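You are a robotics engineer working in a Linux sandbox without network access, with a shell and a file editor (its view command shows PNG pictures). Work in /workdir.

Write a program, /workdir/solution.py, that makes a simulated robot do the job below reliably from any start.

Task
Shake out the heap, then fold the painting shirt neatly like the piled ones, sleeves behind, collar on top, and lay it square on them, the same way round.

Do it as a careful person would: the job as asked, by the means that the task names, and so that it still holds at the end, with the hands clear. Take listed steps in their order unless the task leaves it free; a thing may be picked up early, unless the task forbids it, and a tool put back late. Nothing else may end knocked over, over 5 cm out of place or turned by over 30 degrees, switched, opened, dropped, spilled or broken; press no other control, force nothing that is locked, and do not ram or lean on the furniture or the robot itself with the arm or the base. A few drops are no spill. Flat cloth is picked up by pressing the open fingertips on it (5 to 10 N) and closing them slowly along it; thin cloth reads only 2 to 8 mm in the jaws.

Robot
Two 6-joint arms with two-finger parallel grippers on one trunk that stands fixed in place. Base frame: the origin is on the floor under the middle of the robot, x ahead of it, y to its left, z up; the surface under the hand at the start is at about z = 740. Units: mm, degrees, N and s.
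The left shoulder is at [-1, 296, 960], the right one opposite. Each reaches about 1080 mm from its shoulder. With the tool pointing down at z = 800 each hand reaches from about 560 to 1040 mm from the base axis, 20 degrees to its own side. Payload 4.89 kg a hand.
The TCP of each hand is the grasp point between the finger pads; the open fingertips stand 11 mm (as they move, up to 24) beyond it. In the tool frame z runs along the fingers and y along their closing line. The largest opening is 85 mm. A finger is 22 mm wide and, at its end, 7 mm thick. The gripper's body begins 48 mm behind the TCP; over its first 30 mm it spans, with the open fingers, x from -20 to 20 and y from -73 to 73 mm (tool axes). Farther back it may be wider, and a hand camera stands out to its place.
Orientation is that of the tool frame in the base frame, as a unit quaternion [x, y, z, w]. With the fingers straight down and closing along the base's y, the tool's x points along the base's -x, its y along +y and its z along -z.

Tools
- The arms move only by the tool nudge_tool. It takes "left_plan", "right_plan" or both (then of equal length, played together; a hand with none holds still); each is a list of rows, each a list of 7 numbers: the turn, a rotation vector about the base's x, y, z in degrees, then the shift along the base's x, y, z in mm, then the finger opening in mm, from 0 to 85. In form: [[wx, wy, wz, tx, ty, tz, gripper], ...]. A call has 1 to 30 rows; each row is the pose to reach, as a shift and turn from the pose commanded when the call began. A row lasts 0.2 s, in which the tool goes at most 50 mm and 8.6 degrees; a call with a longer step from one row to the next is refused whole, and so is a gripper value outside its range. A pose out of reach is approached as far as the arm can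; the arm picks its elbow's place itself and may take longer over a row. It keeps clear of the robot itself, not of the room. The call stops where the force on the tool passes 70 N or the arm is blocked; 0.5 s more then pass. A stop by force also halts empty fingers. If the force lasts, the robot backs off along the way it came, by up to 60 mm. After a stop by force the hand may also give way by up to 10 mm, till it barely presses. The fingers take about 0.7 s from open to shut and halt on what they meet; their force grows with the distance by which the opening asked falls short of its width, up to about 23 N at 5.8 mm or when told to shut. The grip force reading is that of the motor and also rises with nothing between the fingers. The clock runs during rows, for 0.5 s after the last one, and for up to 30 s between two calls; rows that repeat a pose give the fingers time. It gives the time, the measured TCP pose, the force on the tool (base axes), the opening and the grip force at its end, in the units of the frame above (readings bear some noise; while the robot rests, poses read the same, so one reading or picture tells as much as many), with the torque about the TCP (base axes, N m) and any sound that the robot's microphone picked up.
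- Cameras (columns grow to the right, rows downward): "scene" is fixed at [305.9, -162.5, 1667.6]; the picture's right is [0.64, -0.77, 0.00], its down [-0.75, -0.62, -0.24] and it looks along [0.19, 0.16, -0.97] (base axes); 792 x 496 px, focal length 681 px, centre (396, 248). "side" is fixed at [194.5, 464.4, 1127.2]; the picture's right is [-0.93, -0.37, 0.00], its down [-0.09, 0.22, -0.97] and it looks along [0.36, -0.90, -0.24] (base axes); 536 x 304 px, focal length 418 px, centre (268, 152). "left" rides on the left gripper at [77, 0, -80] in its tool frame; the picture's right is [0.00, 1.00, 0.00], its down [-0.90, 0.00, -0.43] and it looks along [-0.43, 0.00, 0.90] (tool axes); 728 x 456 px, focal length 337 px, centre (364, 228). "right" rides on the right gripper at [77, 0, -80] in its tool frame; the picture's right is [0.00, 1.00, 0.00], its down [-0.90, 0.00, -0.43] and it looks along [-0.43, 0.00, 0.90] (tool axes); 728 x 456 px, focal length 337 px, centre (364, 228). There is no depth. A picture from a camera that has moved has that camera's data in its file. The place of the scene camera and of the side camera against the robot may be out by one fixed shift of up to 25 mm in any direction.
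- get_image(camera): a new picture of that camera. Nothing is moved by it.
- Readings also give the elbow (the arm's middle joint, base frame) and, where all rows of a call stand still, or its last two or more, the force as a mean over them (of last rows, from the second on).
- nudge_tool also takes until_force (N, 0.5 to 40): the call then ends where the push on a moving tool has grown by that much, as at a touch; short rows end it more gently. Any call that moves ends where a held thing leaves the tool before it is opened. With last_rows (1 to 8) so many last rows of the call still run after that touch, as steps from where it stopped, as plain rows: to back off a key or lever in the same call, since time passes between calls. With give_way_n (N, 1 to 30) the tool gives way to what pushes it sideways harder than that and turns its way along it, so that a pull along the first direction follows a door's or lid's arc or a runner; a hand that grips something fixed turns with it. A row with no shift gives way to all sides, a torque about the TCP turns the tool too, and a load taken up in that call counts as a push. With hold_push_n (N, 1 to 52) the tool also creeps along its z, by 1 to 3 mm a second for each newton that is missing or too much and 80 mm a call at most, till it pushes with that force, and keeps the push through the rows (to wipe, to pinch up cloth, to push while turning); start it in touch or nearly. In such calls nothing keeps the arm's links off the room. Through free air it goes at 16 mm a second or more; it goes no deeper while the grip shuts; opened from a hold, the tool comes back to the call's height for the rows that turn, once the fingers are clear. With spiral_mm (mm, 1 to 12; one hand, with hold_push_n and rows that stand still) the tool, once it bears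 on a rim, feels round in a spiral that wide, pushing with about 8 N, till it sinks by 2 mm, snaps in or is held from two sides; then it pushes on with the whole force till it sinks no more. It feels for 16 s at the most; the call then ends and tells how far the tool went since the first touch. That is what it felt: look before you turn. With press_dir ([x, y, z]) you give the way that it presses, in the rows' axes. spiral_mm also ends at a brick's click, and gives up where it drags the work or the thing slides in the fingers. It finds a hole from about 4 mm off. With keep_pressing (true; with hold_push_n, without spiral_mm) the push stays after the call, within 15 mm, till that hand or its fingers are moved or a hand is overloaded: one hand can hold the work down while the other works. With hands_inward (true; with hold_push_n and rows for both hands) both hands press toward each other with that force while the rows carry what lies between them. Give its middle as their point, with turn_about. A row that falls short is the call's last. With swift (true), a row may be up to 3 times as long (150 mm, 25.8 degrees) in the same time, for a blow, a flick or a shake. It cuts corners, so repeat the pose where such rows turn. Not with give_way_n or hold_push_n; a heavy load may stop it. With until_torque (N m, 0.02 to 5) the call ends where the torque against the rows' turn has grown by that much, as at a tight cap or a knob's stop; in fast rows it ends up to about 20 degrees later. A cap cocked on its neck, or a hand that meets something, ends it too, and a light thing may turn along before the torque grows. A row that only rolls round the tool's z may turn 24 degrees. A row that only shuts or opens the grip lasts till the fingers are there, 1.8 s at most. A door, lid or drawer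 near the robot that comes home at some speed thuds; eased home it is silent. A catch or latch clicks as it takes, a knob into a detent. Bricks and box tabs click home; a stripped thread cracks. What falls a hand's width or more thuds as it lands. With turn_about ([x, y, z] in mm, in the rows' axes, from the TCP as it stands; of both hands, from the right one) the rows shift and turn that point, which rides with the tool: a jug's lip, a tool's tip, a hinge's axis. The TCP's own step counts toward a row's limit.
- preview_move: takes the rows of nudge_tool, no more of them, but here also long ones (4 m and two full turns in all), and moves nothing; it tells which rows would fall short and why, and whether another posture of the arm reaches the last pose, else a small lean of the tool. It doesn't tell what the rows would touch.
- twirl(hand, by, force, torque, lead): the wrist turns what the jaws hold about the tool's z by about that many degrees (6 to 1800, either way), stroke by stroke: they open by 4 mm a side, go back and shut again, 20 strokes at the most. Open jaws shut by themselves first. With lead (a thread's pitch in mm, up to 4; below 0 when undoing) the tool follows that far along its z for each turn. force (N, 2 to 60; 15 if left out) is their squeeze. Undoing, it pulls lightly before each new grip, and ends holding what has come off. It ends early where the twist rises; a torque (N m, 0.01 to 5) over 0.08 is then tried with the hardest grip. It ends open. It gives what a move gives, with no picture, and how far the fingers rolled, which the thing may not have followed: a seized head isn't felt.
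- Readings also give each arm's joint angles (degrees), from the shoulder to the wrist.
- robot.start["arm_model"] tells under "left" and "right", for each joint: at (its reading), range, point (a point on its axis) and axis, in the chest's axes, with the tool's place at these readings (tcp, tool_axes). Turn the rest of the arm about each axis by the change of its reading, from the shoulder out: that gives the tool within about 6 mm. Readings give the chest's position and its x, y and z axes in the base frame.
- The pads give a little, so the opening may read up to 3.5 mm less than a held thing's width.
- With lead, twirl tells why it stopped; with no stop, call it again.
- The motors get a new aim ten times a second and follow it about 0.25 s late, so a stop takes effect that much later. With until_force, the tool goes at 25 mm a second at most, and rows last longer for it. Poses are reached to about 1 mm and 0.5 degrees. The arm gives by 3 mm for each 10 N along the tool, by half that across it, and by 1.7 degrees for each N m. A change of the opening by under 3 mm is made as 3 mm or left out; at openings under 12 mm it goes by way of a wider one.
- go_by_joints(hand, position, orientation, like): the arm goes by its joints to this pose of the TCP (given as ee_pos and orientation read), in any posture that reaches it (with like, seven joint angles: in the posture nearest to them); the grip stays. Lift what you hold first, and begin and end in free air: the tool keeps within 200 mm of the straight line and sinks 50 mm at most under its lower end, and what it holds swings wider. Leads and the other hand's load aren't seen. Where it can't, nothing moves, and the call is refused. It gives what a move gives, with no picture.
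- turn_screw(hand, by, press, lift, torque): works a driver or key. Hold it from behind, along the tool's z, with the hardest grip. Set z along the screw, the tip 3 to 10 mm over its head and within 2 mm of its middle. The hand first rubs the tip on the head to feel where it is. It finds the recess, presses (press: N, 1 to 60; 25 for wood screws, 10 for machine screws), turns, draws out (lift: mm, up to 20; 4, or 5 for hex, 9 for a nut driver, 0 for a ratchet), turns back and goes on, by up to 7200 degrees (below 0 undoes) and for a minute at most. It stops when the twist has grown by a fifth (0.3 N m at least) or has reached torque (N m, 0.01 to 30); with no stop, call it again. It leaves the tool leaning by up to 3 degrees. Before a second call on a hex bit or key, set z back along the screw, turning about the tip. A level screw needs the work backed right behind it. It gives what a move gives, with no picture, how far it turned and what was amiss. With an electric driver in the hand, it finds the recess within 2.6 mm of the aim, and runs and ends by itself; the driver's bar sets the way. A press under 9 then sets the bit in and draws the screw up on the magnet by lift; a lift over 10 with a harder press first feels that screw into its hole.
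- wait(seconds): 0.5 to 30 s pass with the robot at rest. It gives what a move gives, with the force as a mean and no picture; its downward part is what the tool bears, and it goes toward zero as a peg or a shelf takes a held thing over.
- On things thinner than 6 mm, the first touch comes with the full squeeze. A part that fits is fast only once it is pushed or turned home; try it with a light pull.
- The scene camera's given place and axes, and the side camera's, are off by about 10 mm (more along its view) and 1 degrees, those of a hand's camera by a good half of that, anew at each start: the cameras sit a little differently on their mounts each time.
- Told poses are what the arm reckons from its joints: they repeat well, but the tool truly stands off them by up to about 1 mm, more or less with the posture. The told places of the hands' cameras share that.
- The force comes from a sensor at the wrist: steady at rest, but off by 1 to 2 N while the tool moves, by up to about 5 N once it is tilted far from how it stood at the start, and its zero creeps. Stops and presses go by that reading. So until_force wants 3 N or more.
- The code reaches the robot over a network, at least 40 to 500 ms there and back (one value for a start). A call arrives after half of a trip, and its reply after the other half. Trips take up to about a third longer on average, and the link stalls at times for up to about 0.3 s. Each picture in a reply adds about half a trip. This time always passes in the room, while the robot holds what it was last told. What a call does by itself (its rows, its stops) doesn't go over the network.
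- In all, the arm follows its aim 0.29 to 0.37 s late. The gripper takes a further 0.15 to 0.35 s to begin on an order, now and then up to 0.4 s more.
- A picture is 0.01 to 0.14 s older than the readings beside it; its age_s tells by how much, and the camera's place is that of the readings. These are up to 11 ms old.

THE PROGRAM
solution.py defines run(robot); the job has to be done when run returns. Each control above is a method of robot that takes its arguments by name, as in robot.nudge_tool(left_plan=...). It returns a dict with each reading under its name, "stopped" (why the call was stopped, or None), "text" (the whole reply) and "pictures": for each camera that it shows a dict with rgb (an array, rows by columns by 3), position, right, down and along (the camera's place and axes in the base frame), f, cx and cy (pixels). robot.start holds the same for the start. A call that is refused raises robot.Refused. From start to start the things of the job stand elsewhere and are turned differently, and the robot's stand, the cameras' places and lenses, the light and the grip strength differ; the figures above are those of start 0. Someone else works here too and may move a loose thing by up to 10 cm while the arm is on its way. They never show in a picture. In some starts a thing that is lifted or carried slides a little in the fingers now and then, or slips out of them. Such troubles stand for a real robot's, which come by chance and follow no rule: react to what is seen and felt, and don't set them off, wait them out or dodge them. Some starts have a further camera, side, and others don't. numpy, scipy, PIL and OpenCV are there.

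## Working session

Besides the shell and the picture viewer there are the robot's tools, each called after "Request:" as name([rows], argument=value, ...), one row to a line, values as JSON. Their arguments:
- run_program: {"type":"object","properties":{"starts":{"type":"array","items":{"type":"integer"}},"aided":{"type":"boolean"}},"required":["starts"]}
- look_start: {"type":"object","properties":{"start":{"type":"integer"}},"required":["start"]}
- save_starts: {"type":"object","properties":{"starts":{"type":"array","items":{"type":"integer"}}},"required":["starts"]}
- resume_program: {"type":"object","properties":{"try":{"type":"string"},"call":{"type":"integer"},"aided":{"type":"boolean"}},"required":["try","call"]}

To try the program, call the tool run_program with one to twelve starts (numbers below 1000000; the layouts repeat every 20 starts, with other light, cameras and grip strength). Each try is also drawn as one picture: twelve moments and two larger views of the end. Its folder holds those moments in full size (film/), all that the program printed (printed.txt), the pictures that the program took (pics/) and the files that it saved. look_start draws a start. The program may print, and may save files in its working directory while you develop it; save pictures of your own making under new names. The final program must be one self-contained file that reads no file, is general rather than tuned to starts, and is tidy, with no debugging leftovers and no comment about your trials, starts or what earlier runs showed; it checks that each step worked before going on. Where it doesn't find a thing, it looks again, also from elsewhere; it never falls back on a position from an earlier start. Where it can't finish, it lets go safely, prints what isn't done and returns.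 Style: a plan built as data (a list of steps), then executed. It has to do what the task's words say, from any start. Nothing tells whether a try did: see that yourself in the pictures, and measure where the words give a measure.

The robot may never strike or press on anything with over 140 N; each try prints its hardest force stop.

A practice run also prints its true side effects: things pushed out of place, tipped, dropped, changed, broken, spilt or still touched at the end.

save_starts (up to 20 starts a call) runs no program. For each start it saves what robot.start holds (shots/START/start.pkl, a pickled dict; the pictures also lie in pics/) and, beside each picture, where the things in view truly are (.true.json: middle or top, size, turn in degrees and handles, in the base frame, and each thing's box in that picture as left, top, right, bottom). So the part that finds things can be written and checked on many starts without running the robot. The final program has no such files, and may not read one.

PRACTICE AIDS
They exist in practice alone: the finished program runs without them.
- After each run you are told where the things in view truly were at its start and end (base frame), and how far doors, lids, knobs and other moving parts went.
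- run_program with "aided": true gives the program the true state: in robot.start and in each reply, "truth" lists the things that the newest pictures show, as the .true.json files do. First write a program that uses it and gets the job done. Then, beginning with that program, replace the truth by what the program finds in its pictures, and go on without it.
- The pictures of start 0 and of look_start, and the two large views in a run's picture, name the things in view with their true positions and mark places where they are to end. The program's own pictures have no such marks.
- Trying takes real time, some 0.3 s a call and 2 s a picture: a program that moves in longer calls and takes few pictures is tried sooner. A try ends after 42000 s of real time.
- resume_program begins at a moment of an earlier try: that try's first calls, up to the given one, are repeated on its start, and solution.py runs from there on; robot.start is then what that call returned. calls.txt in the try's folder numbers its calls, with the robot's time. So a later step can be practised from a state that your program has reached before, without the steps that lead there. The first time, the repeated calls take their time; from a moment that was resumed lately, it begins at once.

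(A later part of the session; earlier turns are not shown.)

```bash
cd /workdir && sed -n 1,560p solution.py
```

```text
"""Shake out a heaped T-shirt, fold it like the piled ones and lay it on them.

The shirt is spread face down, folded on the table and turned face up as it is laid on the pile.
All looking is done with the right hand's camera. The steps are listed in PLAN, at the end.
Lengths are in mm and angles in degrees, in the robot's base frame.
"""
from contextlib import suppress

import cv2
import numpy as np
from scipy import ndimage
from scipy.optimize import least_squares
from scipy.spatial.transform import Rotation

HANDS = ('left', 'right')
SIDE = {'left': 1, 'right': -1}
CAMERAS_OUT = {'left': -90, 'right': 90}    # yaws of two hands side by side that close along x
X, Y, Z = np.eye(3)
AHEAD = X[:2]
DOWN = Rotation.from_quat([0, 1, 0, 0])
TABLE = 741.0                       # height of the table top
TIP = 24.0                          # shut fingertips beyond the TCP
CAMERA = np.array([77, 0, -80 - TIP])   # hand camera from the fingertips, tool axes

# The garment. u runs from the tips of the neck toward the hem, v across from the middle.
LENGTH, HEM_WIDTH = 437, 312
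FOLDED_LENGTH, FOLDED_WIDTH = 221, 182
DOTS_U, DOTS_V = 151.5, 2           # the middle of the row of dots on a piled shirt
DOTS = ('pink', 'green', 'red', 'blue')     # from the wearer's right to left

MAP_ORIGIN, MAP_SIZE = np.array([100., -950.]), (950, 1500)
HEM_X = 718                         # both arms reach all of a shirt whose hem lies here
ENDS_X = 340                        # where the ends by which it was shaken are put down


class Trouble(Exception):
    """A step did not work out."""


class Missed(Trouble):
    """The fingers shut without the cloth, which lies as it lay."""


# ---------------------------------------------------------------- plane geometry

def unit(v):
    return np.asarray(v, float) / np.linalg.norm(v)


def perp(v):
    """v turned a quarter turn to the left."""
    return np.array([-v[1], v[0]])


def heading(v):
    return np.degrees(np.arctan2(v[1], v[0]))


def toward(angle):
    return np.array([np.cos(np.radians(angle)), np.sin(np.radians(angle))])


def wrap(angle, about=0, period=360):
    return (angle - about + period / 2) % period - period / 2 + about


class Frame:
    """Places (u, v) on a shirt whose collar points along `up`; v grows to the robot's left."""

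    def __init__(self, origin, up):
        self.origin, self.up = origin, unit(up)
        self.across = perp(self.up) * np.sign(self.up[0])

    def at(self, u, v):
        return self.origin - self.up * u + self.across * v

    def of(self, points):
        return np.stack([(self.origin - points) @ self.up, (points - self.origin) @ self.across], -1)

    def slid(self, distance, turn):
        """The frame of a pile that has slid to the left, turning as much of `turn` as so long a push can give."""
        turn = np.clip(turn, -abs(distance) / 5.5, abs(distance) / 5.5)
        middle = self.at(FOLDED_LENGTH / 2, 0) + toward(heading(self.across) + turn / 2) * distance
        up = toward(heading(self.up) + turn)
        return Frame(middle + up * FOLDED_LENGTH / 2, up)


# ---------------------------------------------------------------- hand poses
# A pose is [x, y, z of the fingertips, yaw, lean x, lean y, opening]. At yaw 0 the fingers close
# along y; the lean is a vector, in degrees, toward the side to which the hand's body tilts.

def pose(xy, z, yaw=0, lean=(0, 0), opening=0):
    return np.array([*xy, z, yaw, *lean, opening], float)


def rotation(p):
    tilt = Rotation.from_rotvec([-p[5], p[4], 0], degrees=True)
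    return tilt * Rotation.from_euler('z', p[3], degrees=True) * DOWN


def yaw_and_lean(turn, yaw_near):
    body = -turn.apply(Z)
    lean = toward(heading(body)) * np.degrees(np.arccos(np.clip(body[2], -1, 1)))
    upright = Rotation.from_rotvec([lean[1], -lean[0], 0], degrees=True) * turn * DOWN.inv()
    return wrap(upright.as_rotvec(degrees=True)[2], yaw_near), lean


def changed(p, shift=(0, 0), rise=0, xy=None, z=None, yaw=None, lean=None, opening=None):
    q = p.copy()
    q[:3] += [*shift, rise]
    for part, value in ((slice(0, 2), xy), (2, z), (3, yaw), (slice(4, 6), lean), (6, opening)):
        if value is not None:
            q[part] = value
    return q


def undercut(p):
    """How far the lowest corner of the fingers lies below the pose's point."""
    turn = rotation(p)
    return 11 * abs(turn.apply(X)[2]) + (p[6] / 2 + 3) * abs(turn.apply(Y)[2])


def edge_pose(xy, z, out, lean, yaw_near, opening=0):
    """A hand that leans toward `out` and closes along it, as for taking an edge."""
    return pose(xy, z, wrap(heading(out) + 90, yaw_near, 180), out * lean, opening)


def steep(p):
    """Steep fingers jam if they slide or shut while they press on the bare table."""
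    return np.linalg.norm(p[4:6]) < 29


def run_up(p, slide):
    """From where a hand slides in under an edge."""
    return toward(heading(p[4:6])) * (0 if steep(p) else slide)


def shutting_way(p):
    """Fingers grow longer as they shut, so steep ones are first lifted just clear of what they press on."""
    lift = max(1.5, 3 - undercut(p) + undercut(changed(p, opening=0))) if steep(p) else 0
    return [changed(p, rise=lift)] * 2 + [changed(p, rise=lift, opening=0)]


def holding_pose(hand, xy, z, forward, pitch=0, splay=0, rolls=CAMERAS_OUT):
    """One of two hands that hold an edge side by side, pitched toward `forward` and splayed outward."""
    turn = Rotation.from_euler('ZYX', [heading(forward), pitch, -SIDE[hand] * splay], degrees=True)
    turn = turn * Rotation.from_euler('z', rolls[hand], degrees=True) * DOWN
    return pose(xy, z, *yaw_and_lean(turn, heading(forward) + rolls[hand]))


def abreast(middle, z, width, rolls, forward=AHEAD, pitch=0):
    return {h: holding_pose(h, middle + perp(forward) * SIDE[h] * width / 2, z, forward, pitch, 0, rolls)
            for h in HANDS}


def rolls_for(first_turn, last_turn=0):
    """Which way round the hands take an edge, so that their wrists can follow as the pair turns."""
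    mean = (first_turn + last_turn) / 2
    return CAMERAS_OUT if abs(mean) < 20 else dict.fromkeys(HANDS, -90 * np.sign(mean))


def one_after_another(*stages):
    return {h: [stage[h] for stage in stages] for h in stages[0]}


def nearer_in_line(poses):
    """The hand that is nearer the robot, if the other one stands beyond it."""
    dx, dy = poses['left'][:2] - poses['right'][:2]
    return ('right' if dx > 0 else 'left') if abs(dx) > abs(dy) else None


def eye_pose(place, yaw=0, lean=(0, 0)):
    """The pose that puts the hand's camera at `place`."""
    p = pose(place[:2], place[2], yaw, lean, 85)
    p[:3] -= rotation(p).apply(CAMERA)
    return p


def arch(start, end, height):
    """The way of an edge that is folded over."""
    shares = (.33, .62, .9, 1, .9, .62, .33, 0)
    return [changed(start + (end - start) * i / 8, rise=height * share) for i, share in enumerate(shares, 1)]


def release_way(p):
    """Open, draw the fingers off the cloth the way they lean, and lift them."""
    q = changed(p, opening=24)
    q[2] += undercut(q) - undercut(p)
    return [q, q, q] + [changed(q, q[4:6] * .65, rise, lean=q[4:6] * [share, 1])
                        for rise, share in ((6, 1), (40, .8), (90, .6))]


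def with_release(ways):
    return {h: way + release_way(way[-1])[3:] for h, way in ways.items()}


PARKED = {'left': pose((430, 370), 980, opening=85), 'right': pose((430, -420), 1000, opening=85)}


# ---------------------------------------------------------------- the arms

class Arms:
    """Moves the hands along ways: {hand: pose or list of poses}."""

    def __init__(self, robot):
        self.robot, self.reading = robot, robot.start
        self.opening = {h: 0 if self.width(h) < 11 else min(85, self.width(h)) for h in HANDS}

    def width(self, hand):
        return self.reading[hand + '_grip_width']

    def pose(self, hand):
        turn = Rotation.from_quat(self.reading[hand + '_orientation'])
        joints = self.reading[hand + '_joint angles']
        tip = self.reading[hand + '_ee_pos'] + turn.apply(Z) * TIP
        return pose(tip[:2], tip[2], *yaw_and_lean(turn, SIDE[hand] * (joints[6] - joints[0])), self.opening[hand])

    def gap(self):
        return np.linalg.norm(self.pose('left')[:2] - self.pose('right')[:2])

    def plans(self, ways):
        plans = {}
        for hand, way in ways.items():
            back = Rotation.from_quat(self.reading[hand + '_orientation']).inv()
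            plans[hand + '_plan'] = [
                [*(rotation(p) * back).as_rotvec(degrees=True).tolist(),
                 *(p[:3] - rotation(p).apply(Z) * TIP - self.reading[hand + '_ee_pos']).tolist(), float(p[6])]
                for p in np.atleast_2d(way)]
        return plans

    def rows(self, ways, step, turn):
        """The ways cut into rows that are no longer than step and turn."""
        ways = np.stack([np.r_[[self.pose(h)], np.atleast_2d(way)] for h, way in ways.items()], 1)
        rows = []
        for start, end in zip(ways, ways[1:]):
            change = end - start
            angle = np.linalg.norm(change[:, 3:6], axis=1)
            length = np.linalg.norm(change[:, :3], axis=1) + np.radians(angle) * TIP
            count = int(np.ceil(max(1, length.max() / step, angle.max() / turn)))
            rows += [np.c_[(start + change * i / count)[:, :6], end[:, 6]] for i in range(1, count + 1)]
        return np.array(rows)

    def move(self, ways, step=45, turn=8, rest=0, **options):
        """Follow the ways. True if until_force ended the move; any other stop is Trouble."""
        rows = self.rows(ways, step, turn)
        rows = np.r_[rows, np.repeat(rows[-1:], rest, 0)]
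        calls = max(np.ceil(len(rows) / 30), np.ceil(np.ptp(rows[..., 3], axis=0).max() / 140))
        for part in np.array_split(rows, calls):
            ways = dict(zip(ways, part.swapaxes(0, 1)))
            self.reading = self.robot.nudge_tool(**self.plans(ways), **options)
            self.opening.update({h: way[-1, 6] for h, way in ways.items()})
            stopped = self.reading.get('stopped')
            if stopped and 'until_force' in options and 'as much as was asked' in stopped:
                return True
            if stopped and 'left the tool' in stopped and all(self.opening[h] for h in ways):
                self.move({h: way[-1] for h, way in ways.items()})      # cloth only clung to open fingers
            elif stopped:
                raise Trouble(stopped)
            for hand, way in ways.items():
                miss = self.pose(hand) - way[-1]
                if 'hold_push_n' not in options and max(np.linalg.norm(miss[:3]) / 2, np.linalg.norm(miss[3:6])) > 6:
                    raise Trouble(f'the {hand} hand fell short')
        return False

    def fly(self, **ways):
        """A quick move of empty hands."""
        self.move(ways, step=80, turn=20, rest=1, swift=True)

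    def reaches(self, ways):
        text = self.robot.preview_move(**self.plans(ways))['text']
        return 'short' not in text

    def first_in_reach(self, choices, ways_of):
        for choice in choices:
            if self.reaches(ways_of(choice)):
                return choice
        raise Trouble('the cloth is out of reach')

    def pinch(self, grips, slide, least):
        """Press the open fingers down `slide` short of grips, slide them there and shut them on `least` or more."""
        self.move({h: [changed(p, run_up(p, slide), undercut(p) + rise) for rise in (35, 4)] for h, p in grips.items()})
        ways = {h: [changed(self.pose(h), -run_up(p, slide) * share) for share in (0, 0, 0, .33, .67, 1)]
                for h, p in grips.items()}
        if any(map(steep, grips.values())):
            self.move(ways, rest=4, hold_push_n=5, press_dir=[0, 0, -1])
            self.move({h: shutting_way(self.pose(h)) for h in grips}, rest=2)
        else:
            self.move({h: way + [changed(way[-1], opening=0)] for h, way in ways.items()},
                      hold_push_n=7, press_dir=[0, 0, -1])
        if min(map(self.width, grips)) < least:
            raise Missed('the fingers missed the cloth')

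    def holding(self):
        return [h for h in HANDS if self.opening[h] == 0 and self.width(h) > .5]

    def check_hold(self, least=.6):
        if min(map(self.width, HANDS)) < least:
            raise Trouble('the cloth slipped out of the fingers')

    def release(self, hands=HANDS):
        if min(self.pose(h)[2] for h in hands) < TABLE + 7:
            self.move({h: changed(self.pose(h), rise=7) for h in hands})
        self.move({h: release_way(self.pose(h)) for h in hands})

    def picture(self):
        reply = self.robot.get_image(camera='right')
        return reply['pictures']['right']


# ---------------------------------------------------------------- seeing

def camera(picture, mount):
    """Place and axes of the camera; mount is the error of the told ones (shift, then turn)."""
    axes = np.array([picture[k] for k in ('right', 'down', 'along')], float).T
    return picture['position'] + axes @ mount[:3], axes @ Rotation.from_rotvec(mount[3:], degrees=True).as_matrix()


def lens(picture):
    return np.array([[picture['f'], 0, picture['cx'] - .5], [0, picture['f'], picture['cy'] - .5], [0, 0, 1]])


def project(picture, mount, points):
    place, axes = camera(picture, mount)
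    rays = (points - place) @ axes @ lens(picture).T
    return rays[..., :2] / rays[..., 2:]


def fit_mount(sights, points):
    """The mount error and the points' places that best explain (picture, pixels) pairs."""
    def misfit(v):
        pixels = [(project(picture, v[:6], v[6:].reshape(-1, 3)) - seen).ravel() for picture, seen in sights]
        return np.r_[np.concatenate(pixels) / .5, v[:3] / 6, v[3:6] / .6]

    fit = least_squares(misfit, np.r_[np.zeros(6), points.ravel()], loss='soft_l1')
    return fit.x[:6], fit.x[6:].reshape(-1, 3), np.sqrt(np.mean(fit.fun[:-6] ** 2)) * .5


def disc(radius):
    return cv2.getStructuringElement(cv2.MORPH_ELLIPSE, (2 * radius + 1, 2 * radius + 1))


class TopView:
    """Pictures redrawn as seen from straight above, a cell for each millimetre, for things at height z."""

    def __init__(self, mount, z):
        self.mount, self.z = mount, z
        self.rgb = np.zeros((*MAP_SIZE[::-1], 3), np.float32)
        self.seen = np.zeros(MAP_SIZE[::-1], bool)

    def add(self, picture, leave_out=None):
        """Fill the cells not seen so far; leave_out gives the corners of a body to be ignored."""
        place, axes = camera(picture, self.mount)
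        to_pixels = lens(picture) @ axes.T @ np.c_[X, Y, np.r_[MAP_ORIGIN, self.z] - place]

        def redraw(image):
            return cv2.warpPerspective(image, to_pixels, MAP_SIZE, flags=cv2.INTER_LINEAR | cv2.WARP_INVERSE_MAP)

        rgb = np.array(picture['rgb'], np.float32)[..., :3]
        grey = (rgb.min(2) > .7 * rgb.max(2)) & (rgb.max(2) > 70)
        if grey.any():
            rgb *= 180 / np.median(rgb[grey], 0)
        rgb = cv2.GaussianBlur(redraw(rgb), (0, 0), .8)
        if leave_out is not None:
            shadow = place + (leave_out - place) * (self.z - place[2]) / (leave_out[:, 2:] - place[2])
            cv2.fillConvexPoly(rgb, cv2.convexHull((shadow[:, :2] - MAP_ORIGIN).astype(np.int32)), (180, 180, 180))
        rows, columns = np.indices(grey.shape)
        right, down = (columns - picture['cx']) / picture['f'], (rows - picture['cy']) / picture['f']
        past_fingers = (down < .09) | ((abs(right) < .2) & (down < .55))
        new = (cv2.erode(redraw(past_fingers.astype(np.float32)), disc(3)) > .99) & ~self.seen
        self.rgb[new] = rgb[new]
        self.seen |= new
        r, g, b = np.moveaxis(self.rgb, 2, 0)
        self.tints = {'pink': np.minimum(r - g, 3 * (b - .9 * g)) / (r + 20),
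                      'green': (g - np.maximum(r, b)) / (g + 20),
                      'red': np.minimum(r - 1.6 * g, 1.5 * r - 3 * b) / (r + 20),
                      'blue': (b - np.maximum(r, g)) / (b + 20)}
        yellow = (b < .54 * r) & (g > .6 * r) & (g < 1.02 * r) & (r > 28)
        cloth = (yellow | (np.max(list(self.tints.values()), 0) > .15)).astype(np.uint8)
        self.cloth = cv2.morphologyEx(cv2.morphologyEx(cloth, cv2.MORPH_OPEN, disc(1)), cv2.MORPH_CLOSE, disc(2))
        return self

    def outlines(self):
        """The outlines of the pieces of cloth, the largest first, anticlockwise in steps of 2 mm."""
        found = cv2.findContours(self.cloth, cv2.RETR_EXTERNAL, cv2.CHAIN_APPROX_NONE)[0]
        found = sorted((c for c in found if cv2.contourArea(c) > 4000), key=cv2.contourArea, reverse=True)
        return [evenly(c[:, 0] + MAP_ORIGIN) for c in found]

    def cut_off(self, outline):
        """The points of an outline that lie at the rim of what was seen."""
        columns, rows = (outline - MAP_ORIGIN).astype(int).T
        return outline[cv2.erode(self.seen.astype(np.uint8), disc(4))[rows, columns] == 0]

    def spots(self, tint, whole=True):
        """The middles of the dots of that tint; with whole false, also of dots that are partly hidden."""
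        strength = self.tints[tint]
        labels = ndimage.label(strength > .12)[0]
        found = []
        for label, box in enumerate(ndimage.find_objects(labels), 1):
            spot = labels[box] == label
            weight = np.clip(strength[box] / np.percentile(strength[box][spot], 80) - .4, 0, .3) * spot
            size = (weight > 0).sum()
            if (150 < size < 700 and max(spot.shape) < 1.5 * min(spot.shape)) or (not whole and 40 < size < 700):
                found.append(ndimage.center_of_mass(weight)[::-1] + MAP_ORIGIN + [box[1].start, box[0].start])
        return found

    def dot_rows(self):
        """Every complete row of the print's dots, in the order of DOTS."""
        pinks, greens, reds, blues = map(self.spots, DOTS)
        return [np.array([pink, green, red, blue])
                for blue in blues for red in reds if 20 < np.linalg.norm(red - blue) < 36
                for green in greens if np.linalg.norm(green - 2 * red + blue) < 8
                for pink in pinks if np.linalg.norm(pink - 3 * red + 2 * blue) < 12]

    def wearers_right(self, outline):
        """The way to the wearer's right on this piece of cloth, or None if its print does not show."""
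        blues, reds = ([p for p in self.spots(tint, False) if depth(outline, p) > 0] for tint in ('blue', 'red'))
        pairs = [red - blue for blue in blues for red in reds if 12 < np.linalg.norm(red - blue) < 40]
        return unit(pairs[0]) if pairs else None

    def collar(self, frame):
        """The dark lines round the collar of a folded shirt, a cell for each millimetre of u and v."""
        shade = np.log(self.rgb[..., 0] + 5)
        lines = np.clip(cv2.GaussianBlur(shade, (0, 0), 6) - cv2.GaussianBlur(shade, (0, 0), 2.5), -.02, .02)
        cells = frame.at(*np.mgrid[26:96, -69:69][..., None]) - MAP_ORIGIN
        return cv2.remap(lines, cells.astype(np.float32), None, cv2.INTER_LINEAR)


def likeness(collar, model, play=14):
    """How well the worse half of a collar matches the model's, up to 1, if it may be shifted by `play`."""
    middle = collar.shape[1] // 2
    return min(cv2.matchTemplate(collar[:, half], model[:, half][play:-play, play:-play], cv2.TM_CCOEFF_NORMED).max()
               for half in (slice(middle + play), slice(middle - play, None)))


def evenly(outline):
    points = ndimage.gaussian_filter1d(outline, 2, axis=0, mode='wrap')
    if cv2.contourArea(points.astype(np.float32), True) < 0:
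        points = points[::-1]
    points = np.r_[points, points[:1]]
    run_length = np.r_[0, np.cumsum(np.linalg.norm(np.diff(points, axis=0), axis=1))]
    at = np.arange(0, run_length[-1], 2)
    return np.c_[np.interp(at, run_length, points[:, 0]), np.interp(at, run_length, points[:, 1])]


def depth(outline, point):
    """How far the point lies inside the outline."""
    return cv2.pointPolygonTest(outline.astype(np.float32), tuple(map(float, point)), True)


def extreme(points, way):
    """The tip of the points in that direction."""
    if not len(points):
        raise Trouble('the shirt has an unexpected shape')
    reach = points @ unit(way)
    near_tip = (reach > reach.max() - 3) & (np.linalg.norm(points - points[reach.argmax()], axis=1) < 25)
    return points[near_tip].mean(0)


def far_ends(outline):
    distances = np.linalg.norm(outline[:, None] - outline, axis=2)
    return outline[list(np.unravel_index(distances.argmax(), distances.shape))]


def other_ends(outline):
    """For a shirt that hung slantwise by its far ends: the tip that hung lowest, and the end farther from it.

    If these are the very ends that were just put down, it gives the far ends instead.
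    """
    ends = far_ends(outline)
    way = perp(unit(ends[0] - ends[1]))
    aside = (outline - ends[0]) @ way
    tip = extreme(outline, way * np.sign(aside.max() + aside.min()))
    others = np.array([tip, max(ends, key=lambda end: np.linalg.norm(end - tip))])
    return others if others[:, 0].max() > ENDS_X + 60 else ends


def find_hem(outline):
    """Two square corners a hem's width apart with a straight edge between them; the shirt lies to their left."""
    count, span = len(outline), 15
    bend = wrap(heading((np.roll(outline, -span, 0) - outline).T) - heading((outline - np.roll(outline, span, 0)).T))
    corners = np.flatnonzero((bend > 30) & (bend >= ndimage.maximum_filter1d(bend, 2 * span + 1, mode='wrap')))
    best, hem = 3.6, None
    for i in corners:
        for j in corners:
            width = np.linalg.norm(outline[j] - outline[i])
            if not HEM_WIDTH - 65 < width < HEM_WIDTH + 40:
                continue
            inward = perp(outline[j] - outline[i]) / width
            bow = (outline[np.arange(i, i + (j - i) % count) % count] - outline[i]) @ inward
            skew = [wrap(heading(outline[(k + step) % count] - outline[k]) - heading(inward))
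                    for k, step in ((i, -35), (j, 35))]
            misfit = abs(bow).max() / 12 + np.sum(np.square(skew)) / 30 ** 2 + ((width - HEM_WIDTH) / 38) ** 2
            if misfit < best:
                best, hem = misfit, outline[[i, j]]
    return hem


def edge_point(outline, point, out):
    """Where the line through `point` along `out` leaves the cloth."""
    offsets = outline - point
    beside = (abs(offsets @ perp(out)) < 6) & (abs(offsets @ out) < 45)
    return point + out * (offsets[beside] @ out).max() if beside.any() else point


def neck_frame(outline, foot, up):
    """The frame from the middle of the neck to `foot`, the middle of the other end."""
    frame = Frame(foot, up)
    for _ in range(3):
        v = frame.of(outline)[:, 1]
        tips = [extreme(outline[(v * side > 5) & (v * side < 85)], frame.up + .2 * side * frame.across)
                for side in (1, -1)]
        frame = Frame(np.mean(tips, 0), np.mean(tips, 0) - foot)
    return frame


def side_edge(frame, outline, side, first, last):
    """How far out one side lies, every 10 mm from u = first to u = last."""
    u, v = frame.of(outline).T
    return np.array([np.max(v[abs(u - at) < 5] * side, initial=0) for at in np.arange(first, last, 10)])


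# ---------------------------------------------------------------- the job

LEANS = (35, 30, 25, 20, 14, 8)
BARE_PRINT = (DOTS_U, DOTS_V, 0, 0)     # u, v, turn and rise of the dots on the pile
GATHERED = 25                       # cloth that a pinch from above draws into the jaws
TAPER = 6                           # the hem is folded this much narrower, to stay hidden behind the chest
HEM_U = 41                          # how near the neck the hem is laid, to stay hidden behind the shoulders
TAKEN_UP = 14                       # length that the folded shirt loses as it is gripped and carried
STACKED = 22                        # what one more shirt adds to the pile's height

# Ways to lay the shirt on the pile: the first pitch of both hands, and the last pitch and splay of the
# left one. More pitch keeps that hand clear of the right shoulder, more splay lets it reach farther.
POSTURES = ((45, 42, 10), (58, 42, 20), (68, 42, 20), (58, 38, 28))


class Job:
    def __init__(self, robot):
        self.arms = Arms(robot)
        self.mount = np.zeros(6)
        self.pile = self.pile_top = None        # frame and height of the pile's top shirt
        self.pile_home = None                   # where the pile stood, once it has been drawn nearer
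        self.pile_collar = None                 # how the collar of the pile's top shirt looks
        self.top_print = BARE_PRINT             # how the uppermost row of dots lies on the pile
        self.on_pile = False                    # whether the shirt may be lying on the pile
        self.view = self.outline = None         # the shirt as last seen
        self.shirt = self.length = None         # its frame and its length in that frame
        self.open_side = 0                      # the side that is not yet folded in, while the other is
        self.middle_y = 0                       # where the shirt is spread, clear of the pile
        self.rolls = CAMERAS_OUT                # which way round the hands hold the shirt
        self.misses = 0                         # pinches in a row that missed

    # -- looking

    def look(self, eye=None, z=TABLE + 4):
        """See the whole outline of the shirt, adding pictures from elsewhere as needed."""
        arms, view = self.arms, TopView(self.mount, z)
        eye = np.array((325, self.middle_y) if eye is None else eye, float)
        elsewhere = [(470, 0), (300, -250), (300, 220), (470, -300), (470, 220)]
        pile_body = np.array([[*self.pile.at(u, v), height] for u in (-24, FOLDED_LENGTH + 24)
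```

```bash
cd /workdir && sed -n 560,1100p solution.py
```

```text
        pile_body = np.array([[*self.pile.at(u, v), height] for u in (-24, FOLDED_LENGTH + 24)
                              for v in (-115, 115) for height in (TABLE, self.pile_top + 5)])
        self.park_left()
        for _ in range(6):
            arms.fly(right=eye_pose(np.r_[np.clip(eye, (250, -350), (480, 220)), TABLE + 530]))
            outlines = view.add(arms.picture(), pile_body).outlines()
            cut = view.cut_off(outlines[0]) if outlines else []
            if outlines and not len(cut):
                break
            eye = cut[len(cut) // 2] - (130, 0) if outlines else elsewhere.pop() if elsewhere else eye
        if not outlines:
            raise Trouble('the shirt is not to be seen')
        self.view, self.outline = view, outlines[0]

    def park_left(self):
        if np.linalg.norm(self.arms.pose('left')[:3] - PARKED['left'][:3]) > 20:
            self.arms.fly(left=PARKED['left'])

    def pile_dots(self, eye, near=None):
        """A picture from the pose `eye`, and the uppermost dots of the pile in it or None."""
        self.arms.fly(right=eye)
        picture, z = self.arms.picture(), (self.pile_top or TABLE + 36) + self.top_print[3]
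        rows = TopView(self.mount, z).add(picture).dot_rows()
        rows = [row for row in rows if near is None or np.linalg.norm(row.mean(0) - near) < 220]
        return picture, np.c_[min(rows, key=lambda row: row[0, 1]), [z] * 4] if rows else None

    def set_pile(self, dots):
        u, v, turn, rise = self.top_print
        up = toward(heading(dots[3] - dots[0]) + 90 - turn)
        self.pile, self.pile_top = Frame(dots[:, :2].mean(0) + up * u - perp(up) * v, up), dots[:, 2].mean() - rise
        self.middle_y = max(0, max(self.pile.at(at, FOLDED_WIDTH / 2)[1] for at in (0, FOLDED_LENGTH)) + 271)

    def view_pile(self):
        """A picture of the pile from above, and the uppermost dots in it."""
        near = self.pile.at(FOLDED_LENGTH / 2, 0)
        for aside in ((0, 0), (60, 90), (60, -90), (-50, 0)):
            x, y = near + aside
            eye = eye_pose(np.array([max(x, 350), y, self.pile_top + 470]), lean=(11, 0))
            if self.arms.reaches({'right': eye}):
                picture, dots = self.pile_dots(eye, near)
                if dots is not None:
                    return picture, dots
        raise Trouble('the print on the pile is not to be seen')

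    def look_at_pile(self):
        picture, dots = self.view_pile()
        self.set_pile(dots)
        self.pile_collar = TopView(self.mount, self.pile_top).add(picture).collar(self.pile)

    def find_pile(self):
        """Find the pile by its print, and learn from several views of it how the hand camera sits."""
        self.park_left()
        self.mount = np.zeros(6)
        for xy in ((490, -450), (490, -620), (450, -250), (560, -450)):
            dots = self.pile_dots(pose(xy, 1120, lean=(15, 0), opening=85))[1]
            if dots is not None:
                break
        else:
            raise Trouble('the pile is not to be seen')
        sights = []
        for yaw, lean, distance, aside in (
                (0, (25, 0), 300, (50, 0)), (70, (20, 20), 260, (30, 0)), (70, (0, -12), 330, (0, 0)),
                (0, (-5, 0), 300, (0, 100)), (-60, (15, -25), 280, (40, -60)), (-60, (25, 15), 240, (0, 0)),
                (0, (45, 0), 220, (0, -60))):
            ray = rotation(pose((0, 0), 0, yaw, lean)).apply([-.2, 0, .98])
            eye = eye_pose(dots.mean(0) - ray * distance + [*aside, 0], yaw, lean)
            if self.arms.reaches({'right': eye}):
                picture, seen = self.pile_dots(eye, dots.mean(0)[:2])
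                if seen is not None:
                    sights.append((picture, project(picture, self.mount, seen)))
        self.arms.fly(right=pose((490, -450), 1080, lean=(10, 0), opening=85))
        if len(sights) < 4:
            raise Trouble('the pile was seen from too few sides')
        mount, dots, pixel_error = fit_mount(sights, dots)
        if pixel_error > 1:
            raise Trouble('the views of the pile do not agree')
        self.mount = mount
        self.set_pile(dots)

    # -- opening the shirt

    def take(self, grips_at, slide=0, least=1.4, leans=LEANS):
        """Bring both hands over grips_at(lean), with the most lean in reach, and pinch."""
        arms = self.arms
        grips = grips_at(leans[0])
        near = nearer_in_line(grips)
        ready = {h: pose((450, SIDE[h] * 230), 990, grips[h][3], opening=grips[h][6]) for h in HANDS}
        arms.fly(**ready)

        def entry(lean):
            ways = {}
            for hand, grip in grips_at(lean).items():
                short = changed(grip, run_up(grip, slide))
                above = changed(short, rise=70)
                ways[hand] = [ready[hand] if hand == near else above, above, short]
            return ways

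        lean = arms.first_in_reach(leans, entry)
        arms.fly(**{h: way[:2 if near else 1] for h, way in entry(lean).items()})
        arms.pinch(grips_at(lean), slide, least * (1 - .12 * self.misses))
        self.misses = 0

    def take_edge(self, spots, outs, yaws, inset=14, least=1.4, from_above=None):
        """Take the edge of the cloth at two spots, from outside; the hand from_above pinches it instead."""
        inset += 5 * self.misses

        def grips_at(lean):
            grips = {h: edge_pose(spots[h] - outs[h] * inset, TABLE, outs[h], lean, yaws[h], 30) for h in HANDS}
            if from_above:
                grips[from_above] = changed(grips[from_above], lean=outs[from_above] * 12, opening=36)
            return grips

        self.take(grips_at, 22 + inset, least)

    def take_ends(self, ends, last_turn=0):
        """Pinch two ends of the shirt from above; ends[0] is for the left hand."""
        line = unit(ends[0] - ends[1])
        turn, inset = wrap(heading(line) - 90), 14 + 8 * self.misses
        self.rolls = rolls_for(turn, last_turn)
        spots = {h: end - line * SIDE[h] * inset for h, end in zip(HANDS, ends)}
        self.take(lambda lean: {h: pose(spots[h], TABLE + 2, turn + self.rolls[h], line * SIDE[h] * lean, 36)
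                                for h in HANDS}, leans=(12, 6, 0))

    def withdraw(self, **goals):
        """Take the hands back to their own sides, one after the other where they are in each other's way."""
        arms = self.arms
        now = {h: arms.pose(h) for h in HANDS}
        goals = {'left': PARKED['left'], 'right': pose((450, -200), 1020, opening=85), **goals}
        first = 'left' if now['left'][1] < -200 else nearer_in_line(now)
        if first:
            arms.fly(**{first: goals[first]})
        arms.fly(**goals)

    def hang_and_shake(self, height, widest):
        """Lift what both hands hold, draw it taut and shake it. Gives the width at which it is held."""
        arms, rolls, middle, z = self.arms, self.rolls, np.array([500, self.middle_y]), TABLE + height
        width = np.clip(arms.gap(), 200, widest - 30)
        arms.move({h: changed(arms.pose(h), rise=50) for h in HANDS})
        arms.move(one_after_another(*[abreast(middle, TABLE + height * share, width, rolls) for share in (.55, 1)]))
        taut = arms.move(abreast(middle, z, widest, rolls), step=10, until_force=4)
        width = arms.gap() - 8 * taut
        swings = [abreast(middle + AHEAD * way * 70, z + 10 + way * 15, width, rolls) for way in (1, -1, 1, -1)]
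        arms.move(one_after_another(*swings, abreast(middle, z, width, rolls)), step=148, rest=2, swift=True)
        arms.check_hold()
        return width

    def trail(self, width, start, end, first_pitch, last_pitches):
        """Lay the hanging shirt down: the hands go from start to end, each an (x, z), leaning the way they go."""
        arms, start, end = self.arms, np.array(start, float), np.array(end, float)

        def ways(last_pitch):
            stages = []
            for on, down, turned in ((0, 0, 0), (.14, .11, 0), (.77, .79, .5), (.93, .94, 1), (1, 1, 1)):
                x, z = start + (end - start) * (on, down)
                pitch = np.sign(end[0] - start[0]) * (first_pitch + (last_pitch - first_pitch) * turned)
                stages.append(abreast(np.array([x, self.middle_y]), z, width, self.rolls, AHEAD, pitch))
            return one_after_another(*stages)

        arms.move(ways(arms.first_in_reach(last_pitches, lambda pitch: with_release(ways(pitch)))))
        arms.release()
        self.withdraw()

    def shake_by_ends(self, ends):
        """Shake the shirt out by two ends and lay it down; held by its sleeves, it then shows its hem."""
        self.take_ends(ends)
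        width = self.hang_and_shake(365, 520)
        self.trail(width, (685, TABLE + 365), (ENDS_X, TABLE + 25), 20, (0,))

    def change_hands(self, ends):
        """Turn the shirt a quarter turn by two ends, so that each hand can take the other one. Gives these."""
        arms, middle = self.arms, np.array([520., self.middle_y])
        self.take_ends(ends, last_turn=90)
        turn = wrap(heading(ends[0] - ends[1]) - 90)
        arms.move({h: changed(arms.pose(h), rise=50) for h in HANDS})
        arms.move(one_after_another(*[
            abreast(middle, TABLE + height, 420, self.rolls, toward(turn + (90 - turn) * share))
            for share, height in ((.1, 200), (.4, 260), (.7, 260), (1, 200), (1, 20))]))
        arms.release()
        self.withdraw()
        self.look(middle - (90, 0))
        return [extreme(self.outline, AHEAD * way) for way in (1, -1)]

    def lay_by_hem(self, corners, out):
        """Hang the shirt by its hem and lay it down flat, hem away from the robot."""
        line = unit(corners[0] - corners[1])
        turn = wrap(heading(line) - 90)
        self.rolls = rolls_for(turn)
        spots = {h: edge_point(self.outline, corner - line * SIDE[h] * 12, out) for h, corner in zip(HANDS, corners)}
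        self.take_edge(spots, dict.fromkeys(HANDS, out), {h: turn + self.rolls[h] for h in HANDS})
        width = self.hang_and_shake(LENGTH + 25, HEM_WIDTH - 20)
        self.trail(width, (HEM_X - LENGTH - 13, TABLE + LENGTH + 25), (HEM_X - 8, TABLE + 10), 0, (38, 33, 28, 22))

    def lies_ready(self, hem):
        """Whether the shirt lies spread out, face down and where it can be folded."""
        foot, up = hem.mean(0), perp(unit(hem[1] - hem[0]))
        if up @ AHEAD > -.96 or abs(foot[0] - HEM_X) > 35 or self.view.wearers_right(self.outline) is not None:
            return False
        shirt = neck_frame(self.outline, foot, up)
        length = shirt.of(edge_point(self.outline, foot, -up))[0]
        body = [side_edge(shirt, self.outline, side, 240, LENGTH - 40) for side in (1, -1)]
        sleeves = [side_edge(shirt, self.outline, side, 60, 220).max() for side in (1, -1)]
        if (abs(length - LENGTH) < 20 and shirt.up @ up > np.cos(np.radians(7)) and min(sleeves) > HEM_WIDTH / 2 + 25
                and np.min(body) > HEM_WIDTH / 2 - 30 and np.max(body) < HEM_WIDTH / 2 + 20):
            self.shirt, self.length, self.open_side = shirt, length, 0
        return self.shirt is not None

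    def spread_out(self):
        """Shake the shirt out by its sleeves, then by its hem, till it lies flat and face down.

        To end up the right way round on the pile, it must hang with the wearer's right in the left hand.
        """
        self.shirt, shaken = None, False
        for _ in range(12):
            self.look()
            self.on_pile = False
            hem = find_hem(self.outline)
            if hem is None:
                self.look(self.outline.mean(0) - (60, 0))
                ends = other_ends(self.outline) if shaken else far_ends(self.outline)
                self.shake_by_ends(sorted(ends, key=lambda p: -p[1]))
                shaken = True
                continue
            if self.lies_ready(hem):
                return
            up, right = perp(unit(hem[1] - hem[0])), self.view.wearers_right(self.outline)
            corners = hem[::-1] if right is None or right @ (hem[1] - hem[0]) > 0 else hem
            line = unit(corners[0] - corners[1])
            top = self.outline[(self.outline - hem[0]) @ up > 120]
            sleeves = [extreme(top, line * side + .2 * up) for side in (1, -1)]
            if line[1] > .6 and shaken:
                self.lay_by_hem(corners, -up)
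                shaken = False
            else:
                self.shake_by_ends(sleeves if line[1] > -.15 else self.change_hands(sleeves[::-1]))
                shaken = True
        raise Trouble('the shirt does not lie flat')

    # -- folding

    def fold_over(self, ends_at, arch_share, step):
        """Carry the held edge over to ends_at(lean), with the most lean in reach, and let go."""
        arms = self.arms

        def ways(lean):
            return {h: arch(arms.pose(h), end, arch_share * np.linalg.norm(end[:2] - arms.pose(h)[:2]))
                    for h, end in ends_at(lean).items()}

        chosen = ways(arms.first_in_reach(LEANS, lambda lean: with_release(ways(lean))))
        arms.move(chosen, step=step)
        arms.check_hold()
        arms.release()
        self.withdraw()

    def follow(self):
        """Look at the flat or partly folded shirt and find its frame again."""
        self.look(z=TABLE + 6)
        shirt, side = Frame(self.outline.mean(0), self.shirt.up), self.open_side
        for _ in range(2):
            end = shirt.of(self.outline)[:, 0].max()
            edges = {s: side_edge(shirt, self.outline, s, end - 60, end - 20).mean() for s in (1, -1)}
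            v = side * (edges[side] - HEM_WIDTH / 2 - 2) if side else (edges[1] - edges[-1]) / 2
            foot = edge_point(self.outline, shirt.at(end, v), -shirt.up)
            shirt = neck_frame(self.outline, foot, shirt.up)
        self.shirt, self.length = shirt, shirt.of(foot)[0]

    def check_fold(self, length, play):
        """Look whether the shirt has that length, give or take `play`, and its folded sides the pile's width."""
        self.follow()
        edges = np.array([side_edge(self.shirt, self.outline, side, 50, self.length - 20)
                          for side in (1, -1) if side != self.open_side])
        excess = edges - FOLDED_WIDTH / 2
        if abs(self.length - length) > play or abs(excess).max() > 21 or abs(excess.mean()) > 13:
            raise Trouble('the fold is not straight')

    def fold_side(self, side):
        """Fold one side with its sleeve onto the back."""
        shirt = self.shirt
        out, u = shirt.across * side, shirt.of(self.outline)[:, 0]
        hem_hand, sleeve_hand = HANDS[::side]
        corner = extreme(self.outline[u > LENGTH / 2], out - shirt.up)
        sleeve = extreme(self.outline[abs(u - 110) < 12], out)
        spots = {sleeve_hand: sleeve, hem_hand: edge_point(self.outline, corner + shirt.up * 12, out)}
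        heights = {sleeve_hand: TABLE + 20, hem_hand: TABLE + 14}
        self.take_edge(spots, dict.fromkeys(HANDS, out), dict.fromkeys(HANDS, 0), from_above=sleeve_hand)
        held = {h: shirt.of(self.arms.pose(h)[:2]) for h in HANDS}
        held[sleeve_hand][1] -= side * GATHERED
        held[hem_hand][1] += side * TAPER
        self.fold_over(lambda lean: {h: edge_pose(shirt.at(u, side * FOLDED_WIDTH - v), heights[h], -out, lean, 0)
                                     for h, (u, v) in held.items()}, .36, 30)
        self.open_side = 0 if self.open_side else -side
        self.check_fold(LENGTH, 22)

    def fold_in_half(self):
        """Fold the hem up to the shoulders."""
        shirt = self.shirt
        v = {h: SIDE[h] * (side_edge(shirt, self.outline, SIDE[h], self.length - 45, self.length - 15).mean() - 16)
             for h in HANDS}
        spots = {h: edge_point(self.outline, shirt.at(self.length, v[h]), -shirt.up) for h in HANDS}
        outs = {h: unit(-shirt.up + .2 * SIDE[h] * shirt.across) for h in HANDS}
        try:
            self.take_edge(spots, outs, CAMERAS_OUT, inset=19, least=2)
        except Missed:
            raise Trouble('the layers of the hem do not lie flat on each other') from None
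        inset = {h: self.length - shirt.of(self.arms.pose(h)[:2])[0] for h in HANDS}
        goals = {h: shirt.at(HEM_U + inset[h], v[h]) for h in HANDS}
        self.fold_over(lambda lean: {h: holding_pose(h, goals[h], TABLE + 24, -shirt.up, -lean, 7)
                                     for h in HANDS}, .42, 35)
        self.check_fold(FOLDED_LENGTH + TAKEN_UP, 12)

    # -- stacking

    def bundle_grips(self):
        """Where the hands take the folded shirt: beside the collar, far enough in to hold the hem too."""
        u = np.clip(53 + self.length - FOLDED_LENGTH, 57, 73) + 6 * self.misses
        edges = {h: min(side_edge(self.shirt, self.outline, SIDE[h], 50, 90).mean(), 100) for h in HANDS}
        return {h: np.array([u, SIDE[h] * (edges[h] - 15 - 8 * self.misses)]) for h in HANDS}

    def lifting_ways(self, held):
        """The ways on which the hands, at the places `held` on the folded shirt, bring it to hang."""
        shirt = self.shirt
        return {h: [holding_pose(h, shirt.at(u + (self.length - u) * on, v), TABLE + (self.length - u) * up,
                                 -shirt.up, pitch, 10)
                    for on, up, pitch in ((.3, .6, -20), (.7, .95, -6), (.9, 1.45, 0))] for h, (u, v) in held.items()}

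    def laying_ways(self, held, pile, posture, spare=0):
        """The ways on which the hanging shirt is carried to a pile and trailed onto it, face up.

        For a rehearsal they also go farther back, by the share `spare`.
        """
        first, ways = np.array([posture[0], 10]), {}
        start = self.length - 7 - .7 * (first[0] - 45)      # cloth hangs out beyond pitched fingers
        shares = (1, 1.12), (1 + spare, .93), (.7, .8), (.4, .54), (.27, .38), (.15, .21), (.05, .04), (0, 0)
        for hand, (u, v) in held.items():
            last, hanging = np.array(posture[1:] if hand == 'left' else (42, 10)), self.length - u + 8
            way = [holding_pose(hand, pile.at(start * back + (u - 25) * (1 - back), v),
                                self.pile_top + 17 + hanging * up, pile.up, *(first * back + last * (1 - back)))
                   for back, up in shares]
            ways[hand] = [changed(way[0], (120, 125))] + way
        return ways

    def push_pile(self, distance, turn):
        """Slide the pile by pushing the foot of its side with the open fingers."""
        arms, side = self.arms, -np.sign(distance)
        stages = [(0, 45, 190), (0, 35, 30), (0, 30, 0), *[(i / 6, 0, 0) for i in range(7)], (1, 35, 10), (1, 45, 190)]

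        def way(lean):
            poses = []
            for share, gap, rise in stages:
                pile = self.pile.slid(distance * share, turn * share)
                spot = pile.at(FOLDED_LENGTH / 2 - 18, side * (FOLDED_WIDTH / 2 + 11 + gap))
                yaw = heading(pile.up) + 90 * side
                poses.append(pose(spot, TABLE - 9 + lean / 5 + rise, yaw, pile.across * side * lean, 85))
            return poses

        poses = way(arms.first_in_reach((16, 8, 0), lambda lean: {'right': way(lean)}))
        arms.fly(right=poses[0])
        arms.move({'right': poses[1:3]})
        arms.move({'right': poses[3:-2]}, step=14, rest=1)
        arms.move({'right': poses[-2:]})
        self.pile = self.pile.slid(distance, turn)

    def slide_pile(self, goal):
        """Push the pile till it is seen to stand at the frame `goal`."""
        for _ in range(4):
            self.look_at_pile()
            u, v = self.pile.of(goal.at(FOLDED_LENGTH / 2, 0)) - (FOLDED_LENGTH / 2, 0)
            if abs(v) < 15:
                return
            self.push_pile(np.sign(v) * np.hypot(u, v), heading(goal.up) - heading(self.pile.up))
        raise Trouble('the pile does not slide')

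    def bring_pile_in_reach(self):
        """Both hands lay the shirt down, so a pile beyond the left arm's reach is drawn nearer for a moment."""
        self.look_at_pile()
        held = self.bundle_grips()
        lifted = self.lifting_ways(held)

        def place(distance):
            """On an arc that keeps the pile from drifting away from the robot."""
            return self.pile.slid(distance, max(0, -2 * heading(self.pile.up)))

        def rehearsal(choice):
            ways = with_release(self.laying_ways(held, place(choice[0]), choice[1], spare=.07))
            return {h: lifted[h][-1:] + ways[h] for h in HANDS}

        choices = [(distance, posture) for distance in (0, *range(60, 350, 40)) for posture in POSTURES[1:3]]
        distance = self.arms.first_in_reach(choices, rehearsal)[0]
        if distance:
            self.pile_home = self.pile_home or self.pile
            self.slide_pile(place(distance + 15))

    def lift_bundle(self):
        """Hang the folded shirt by the corners of its collar end. Gives the hands' places on it."""
        arms, shirt, spots = self.arms, self.shirt, self.bundle_grips()
        outs = {h: unit(shirt.up + .2 * SIDE[h] * shirt.across) for h in HANDS}
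        self.take(lambda lean: {h: edge_pose(shirt.at(*spots[h]), TABLE, outs[h], lean, CAMERAS_OUT[h], 44)
                                for h in HANDS}, slide=spots['left'][0] - 25, least=5.5)
        held = {h: shirt.of(arms.pose(h)[:2]) for h in HANDS}
        arms.move(self.lifting_ways(held), step=30)
        gap = arms.gap()
        arms.move({h: changed(arms.pose(h), shirt.across * SIDE[h] * 9) for h in HANDS}, step=2, until_force=3)
        for hand in HANDS:
            held[hand][1] += SIDE[hand] * max(0, arms.gap() - gap - 8) / 2
        return held

    def stack(self):
        """Carry the folded shirt to the pile and lay it there face up."""
        arms = self.arms
        held = self.lift_bundle()
        choices = [(posture, spare) for spare in (.04, 0) for posture in POSTURES]
        posture, _ = arms.first_in_reach(choices, lambda how: with_release(self.laying_ways(held, self.pile, *how)))
        ways = self.laying_ways(held, self.pile, posture)
        self.on_pile = True
        arms.move({h: way[:2] for h, way in ways.items()}, step=30, rest=2)
        arms.check_hold(least=3.5)
        arms.move({h: way[2:] for h, way in ways.items()}, step=25)
        arms.release()
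        arms.fly(left=[pose((480, 0), 980, opening=85), PARKED['left']])

    def check_stack(self):
        """Look whether the shirt lies face up and square on the pile, with its collar showing."""
        self.top_print = (*self.top_print[:3], STACKED)
        picture, dots = self.view_pile()
        middle, turn = dots[:, :2].mean(0), wrap(heading(dots[3] - dots[0]) + 90 - heading(self.pile.up))
        view = TopView(self.mount, self.pile_top + STACKED).add(picture)
        u, v = self.pile.of(max(view.outlines(), key=lambda outline: depth(outline, middle), default=dots[:, :2])).T
        self.top_print = (*self.pile.of(middle), turn, STACKED)
        overhang = max(-u.min(), u.max() - FOLDED_LENGTH, abs(v).max() - FOLDED_WIDTH / 2)
        offset = abs(np.subtract(self.top_print, BARE_PRINT))[:3]
        if overhang > 15 or np.ptp(v) > FOLDED_WIDTH + 21 or np.any(offset > (20, 18, 6.5)):
            raise Trouble('the shirt does not lie square on the pile')
        if np.ptp(u[(abs(v) < 70) & (u > FOLDED_LENGTH / 2)]) > 19:
            raise Trouble('the folded edge is not straight')
        if likeness(view.collar(self.pile), self.pile_collar) < .29:
            raise Trouble('the collar does not lie flat')

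    def put_pile_back(self):
        if self.pile_home:
            self.slide_pile(self.pile_home)

    def clear_hands(self):
        self.withdraw(right=PARKED['right'])

    # -- getting over trouble

    def let_go(self):
        """Open the hands where they are; what hangs from them is first laid out on the table, drawn to its length."""
        arms = self.arms
        keeper = next((h for h in arms.holding()[::-1] if arms.pose(h)[2] > TABLE + 10), None)
        low = [h for h in HANDS if h != keeper and (h in arms.holding() or arms.pose(h)[2] < TABLE + 150)]
        if low:
            arms.release(low)
        if keeper:
            self.lay_out(keeper)
        self.withdraw()

    def lay_out(self, hand):
        """Lift the shirt by the spot that this hand holds and trail it across the table."""
        way = [pose((480, self.middle_y + SIDE[hand] * aside), TABLE + height)
               for aside, height in ((220, 520), (210, 440), (-170, 90), (-230, 25))]
        self.withdraw(**{**PARKED, hand: way[0]})
        self.on_pile = False
        self.arms.move({hand: way[1:]})
        self.arms.release([hand])

    def start_over(self):
        """Get the shirt back on the table, out of the hands or off the pile."""
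        arms = self.arms
        self.let_go()
        if self.on_pile:
            grip = pose(self.pile.at(FOLDED_LENGTH / 3, 0), self.pile_top + 12, lean=(10, 0), opening=44)
            arms.fly(right=changed(grip, rise=150))
            with suppress(Missed):
                arms.pinch({'right': grip}, 0, 1.4)
                arms.move({'right': changed(arms.pose('right'), rise=250)})
            self.let_go()
        self.top_print, self.misses = BARE_PRINT, 0
        with suppress(Trouble):
            self.look_at_pile()

    def try_again(self):
        """After a pinch that missed: let go and see how the shirt lies now."""
        self.misses += 1
        self.arms.release()
        self.withdraw()
        if self.shirt:
            self.follow()


# What is to be done, how, and the step from which to go on if it fails.
PLAN = [
    ('find the pile', Job.find_pile, (), 0),
    ('shake the shirt out and spread it face down', Job.spread_out, (), 1),
    ('fold in the left side', Job.fold_side, (1,), 1),
    ('fold in the right side', Job.fold_side, (-1,), 1),
    ('fold the hem up to the collar', Job.fold_in_half, (), 1),
    ('have the pile in reach of both hands', Job.bring_pile_in_reach, (), 5),
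    ('lay the shirt on the pile', Job.stack, (), 1),
    ('check that it lies square', Job.check_stack, (), 1),
    ('have the pile back in its place', Job.put_pile_back, (), 8),
    ('clear the hands', Job.clear_hands, (), 9),
]
ATTEMPTS = 20
TIME_LIMIT = 2200


def run(robot):
    job, step, remedy = Job(robot), 0, None
    for _ in range(ATTEMPTS):
        try:
            if remedy:
                remedy()
            for step, (name, action, arguments, _) in enumerate(PLAN[step:], step):
                action(job, *arguments)
            return
        except (Trouble, robot.Refused) as trouble:
            name, _, _, again_from = PLAN[step]
            failure = f'{name} ({trouble})'
            if isinstance(trouble, Missed) and job.misses < 2:
                remedy = job.try_again
            else:
                step, remedy = again_from, job.start_over if again_from == 1 else job.let_go
        if job.arms.reading['time'] > TIME_LIMIT:
            break
    for action in (job.let_go, job.put_pile_back, job.clear_hands):
        with suppress(Trouble, robot.Refused):
            action()
    print(f'Not done: {failure}')
```

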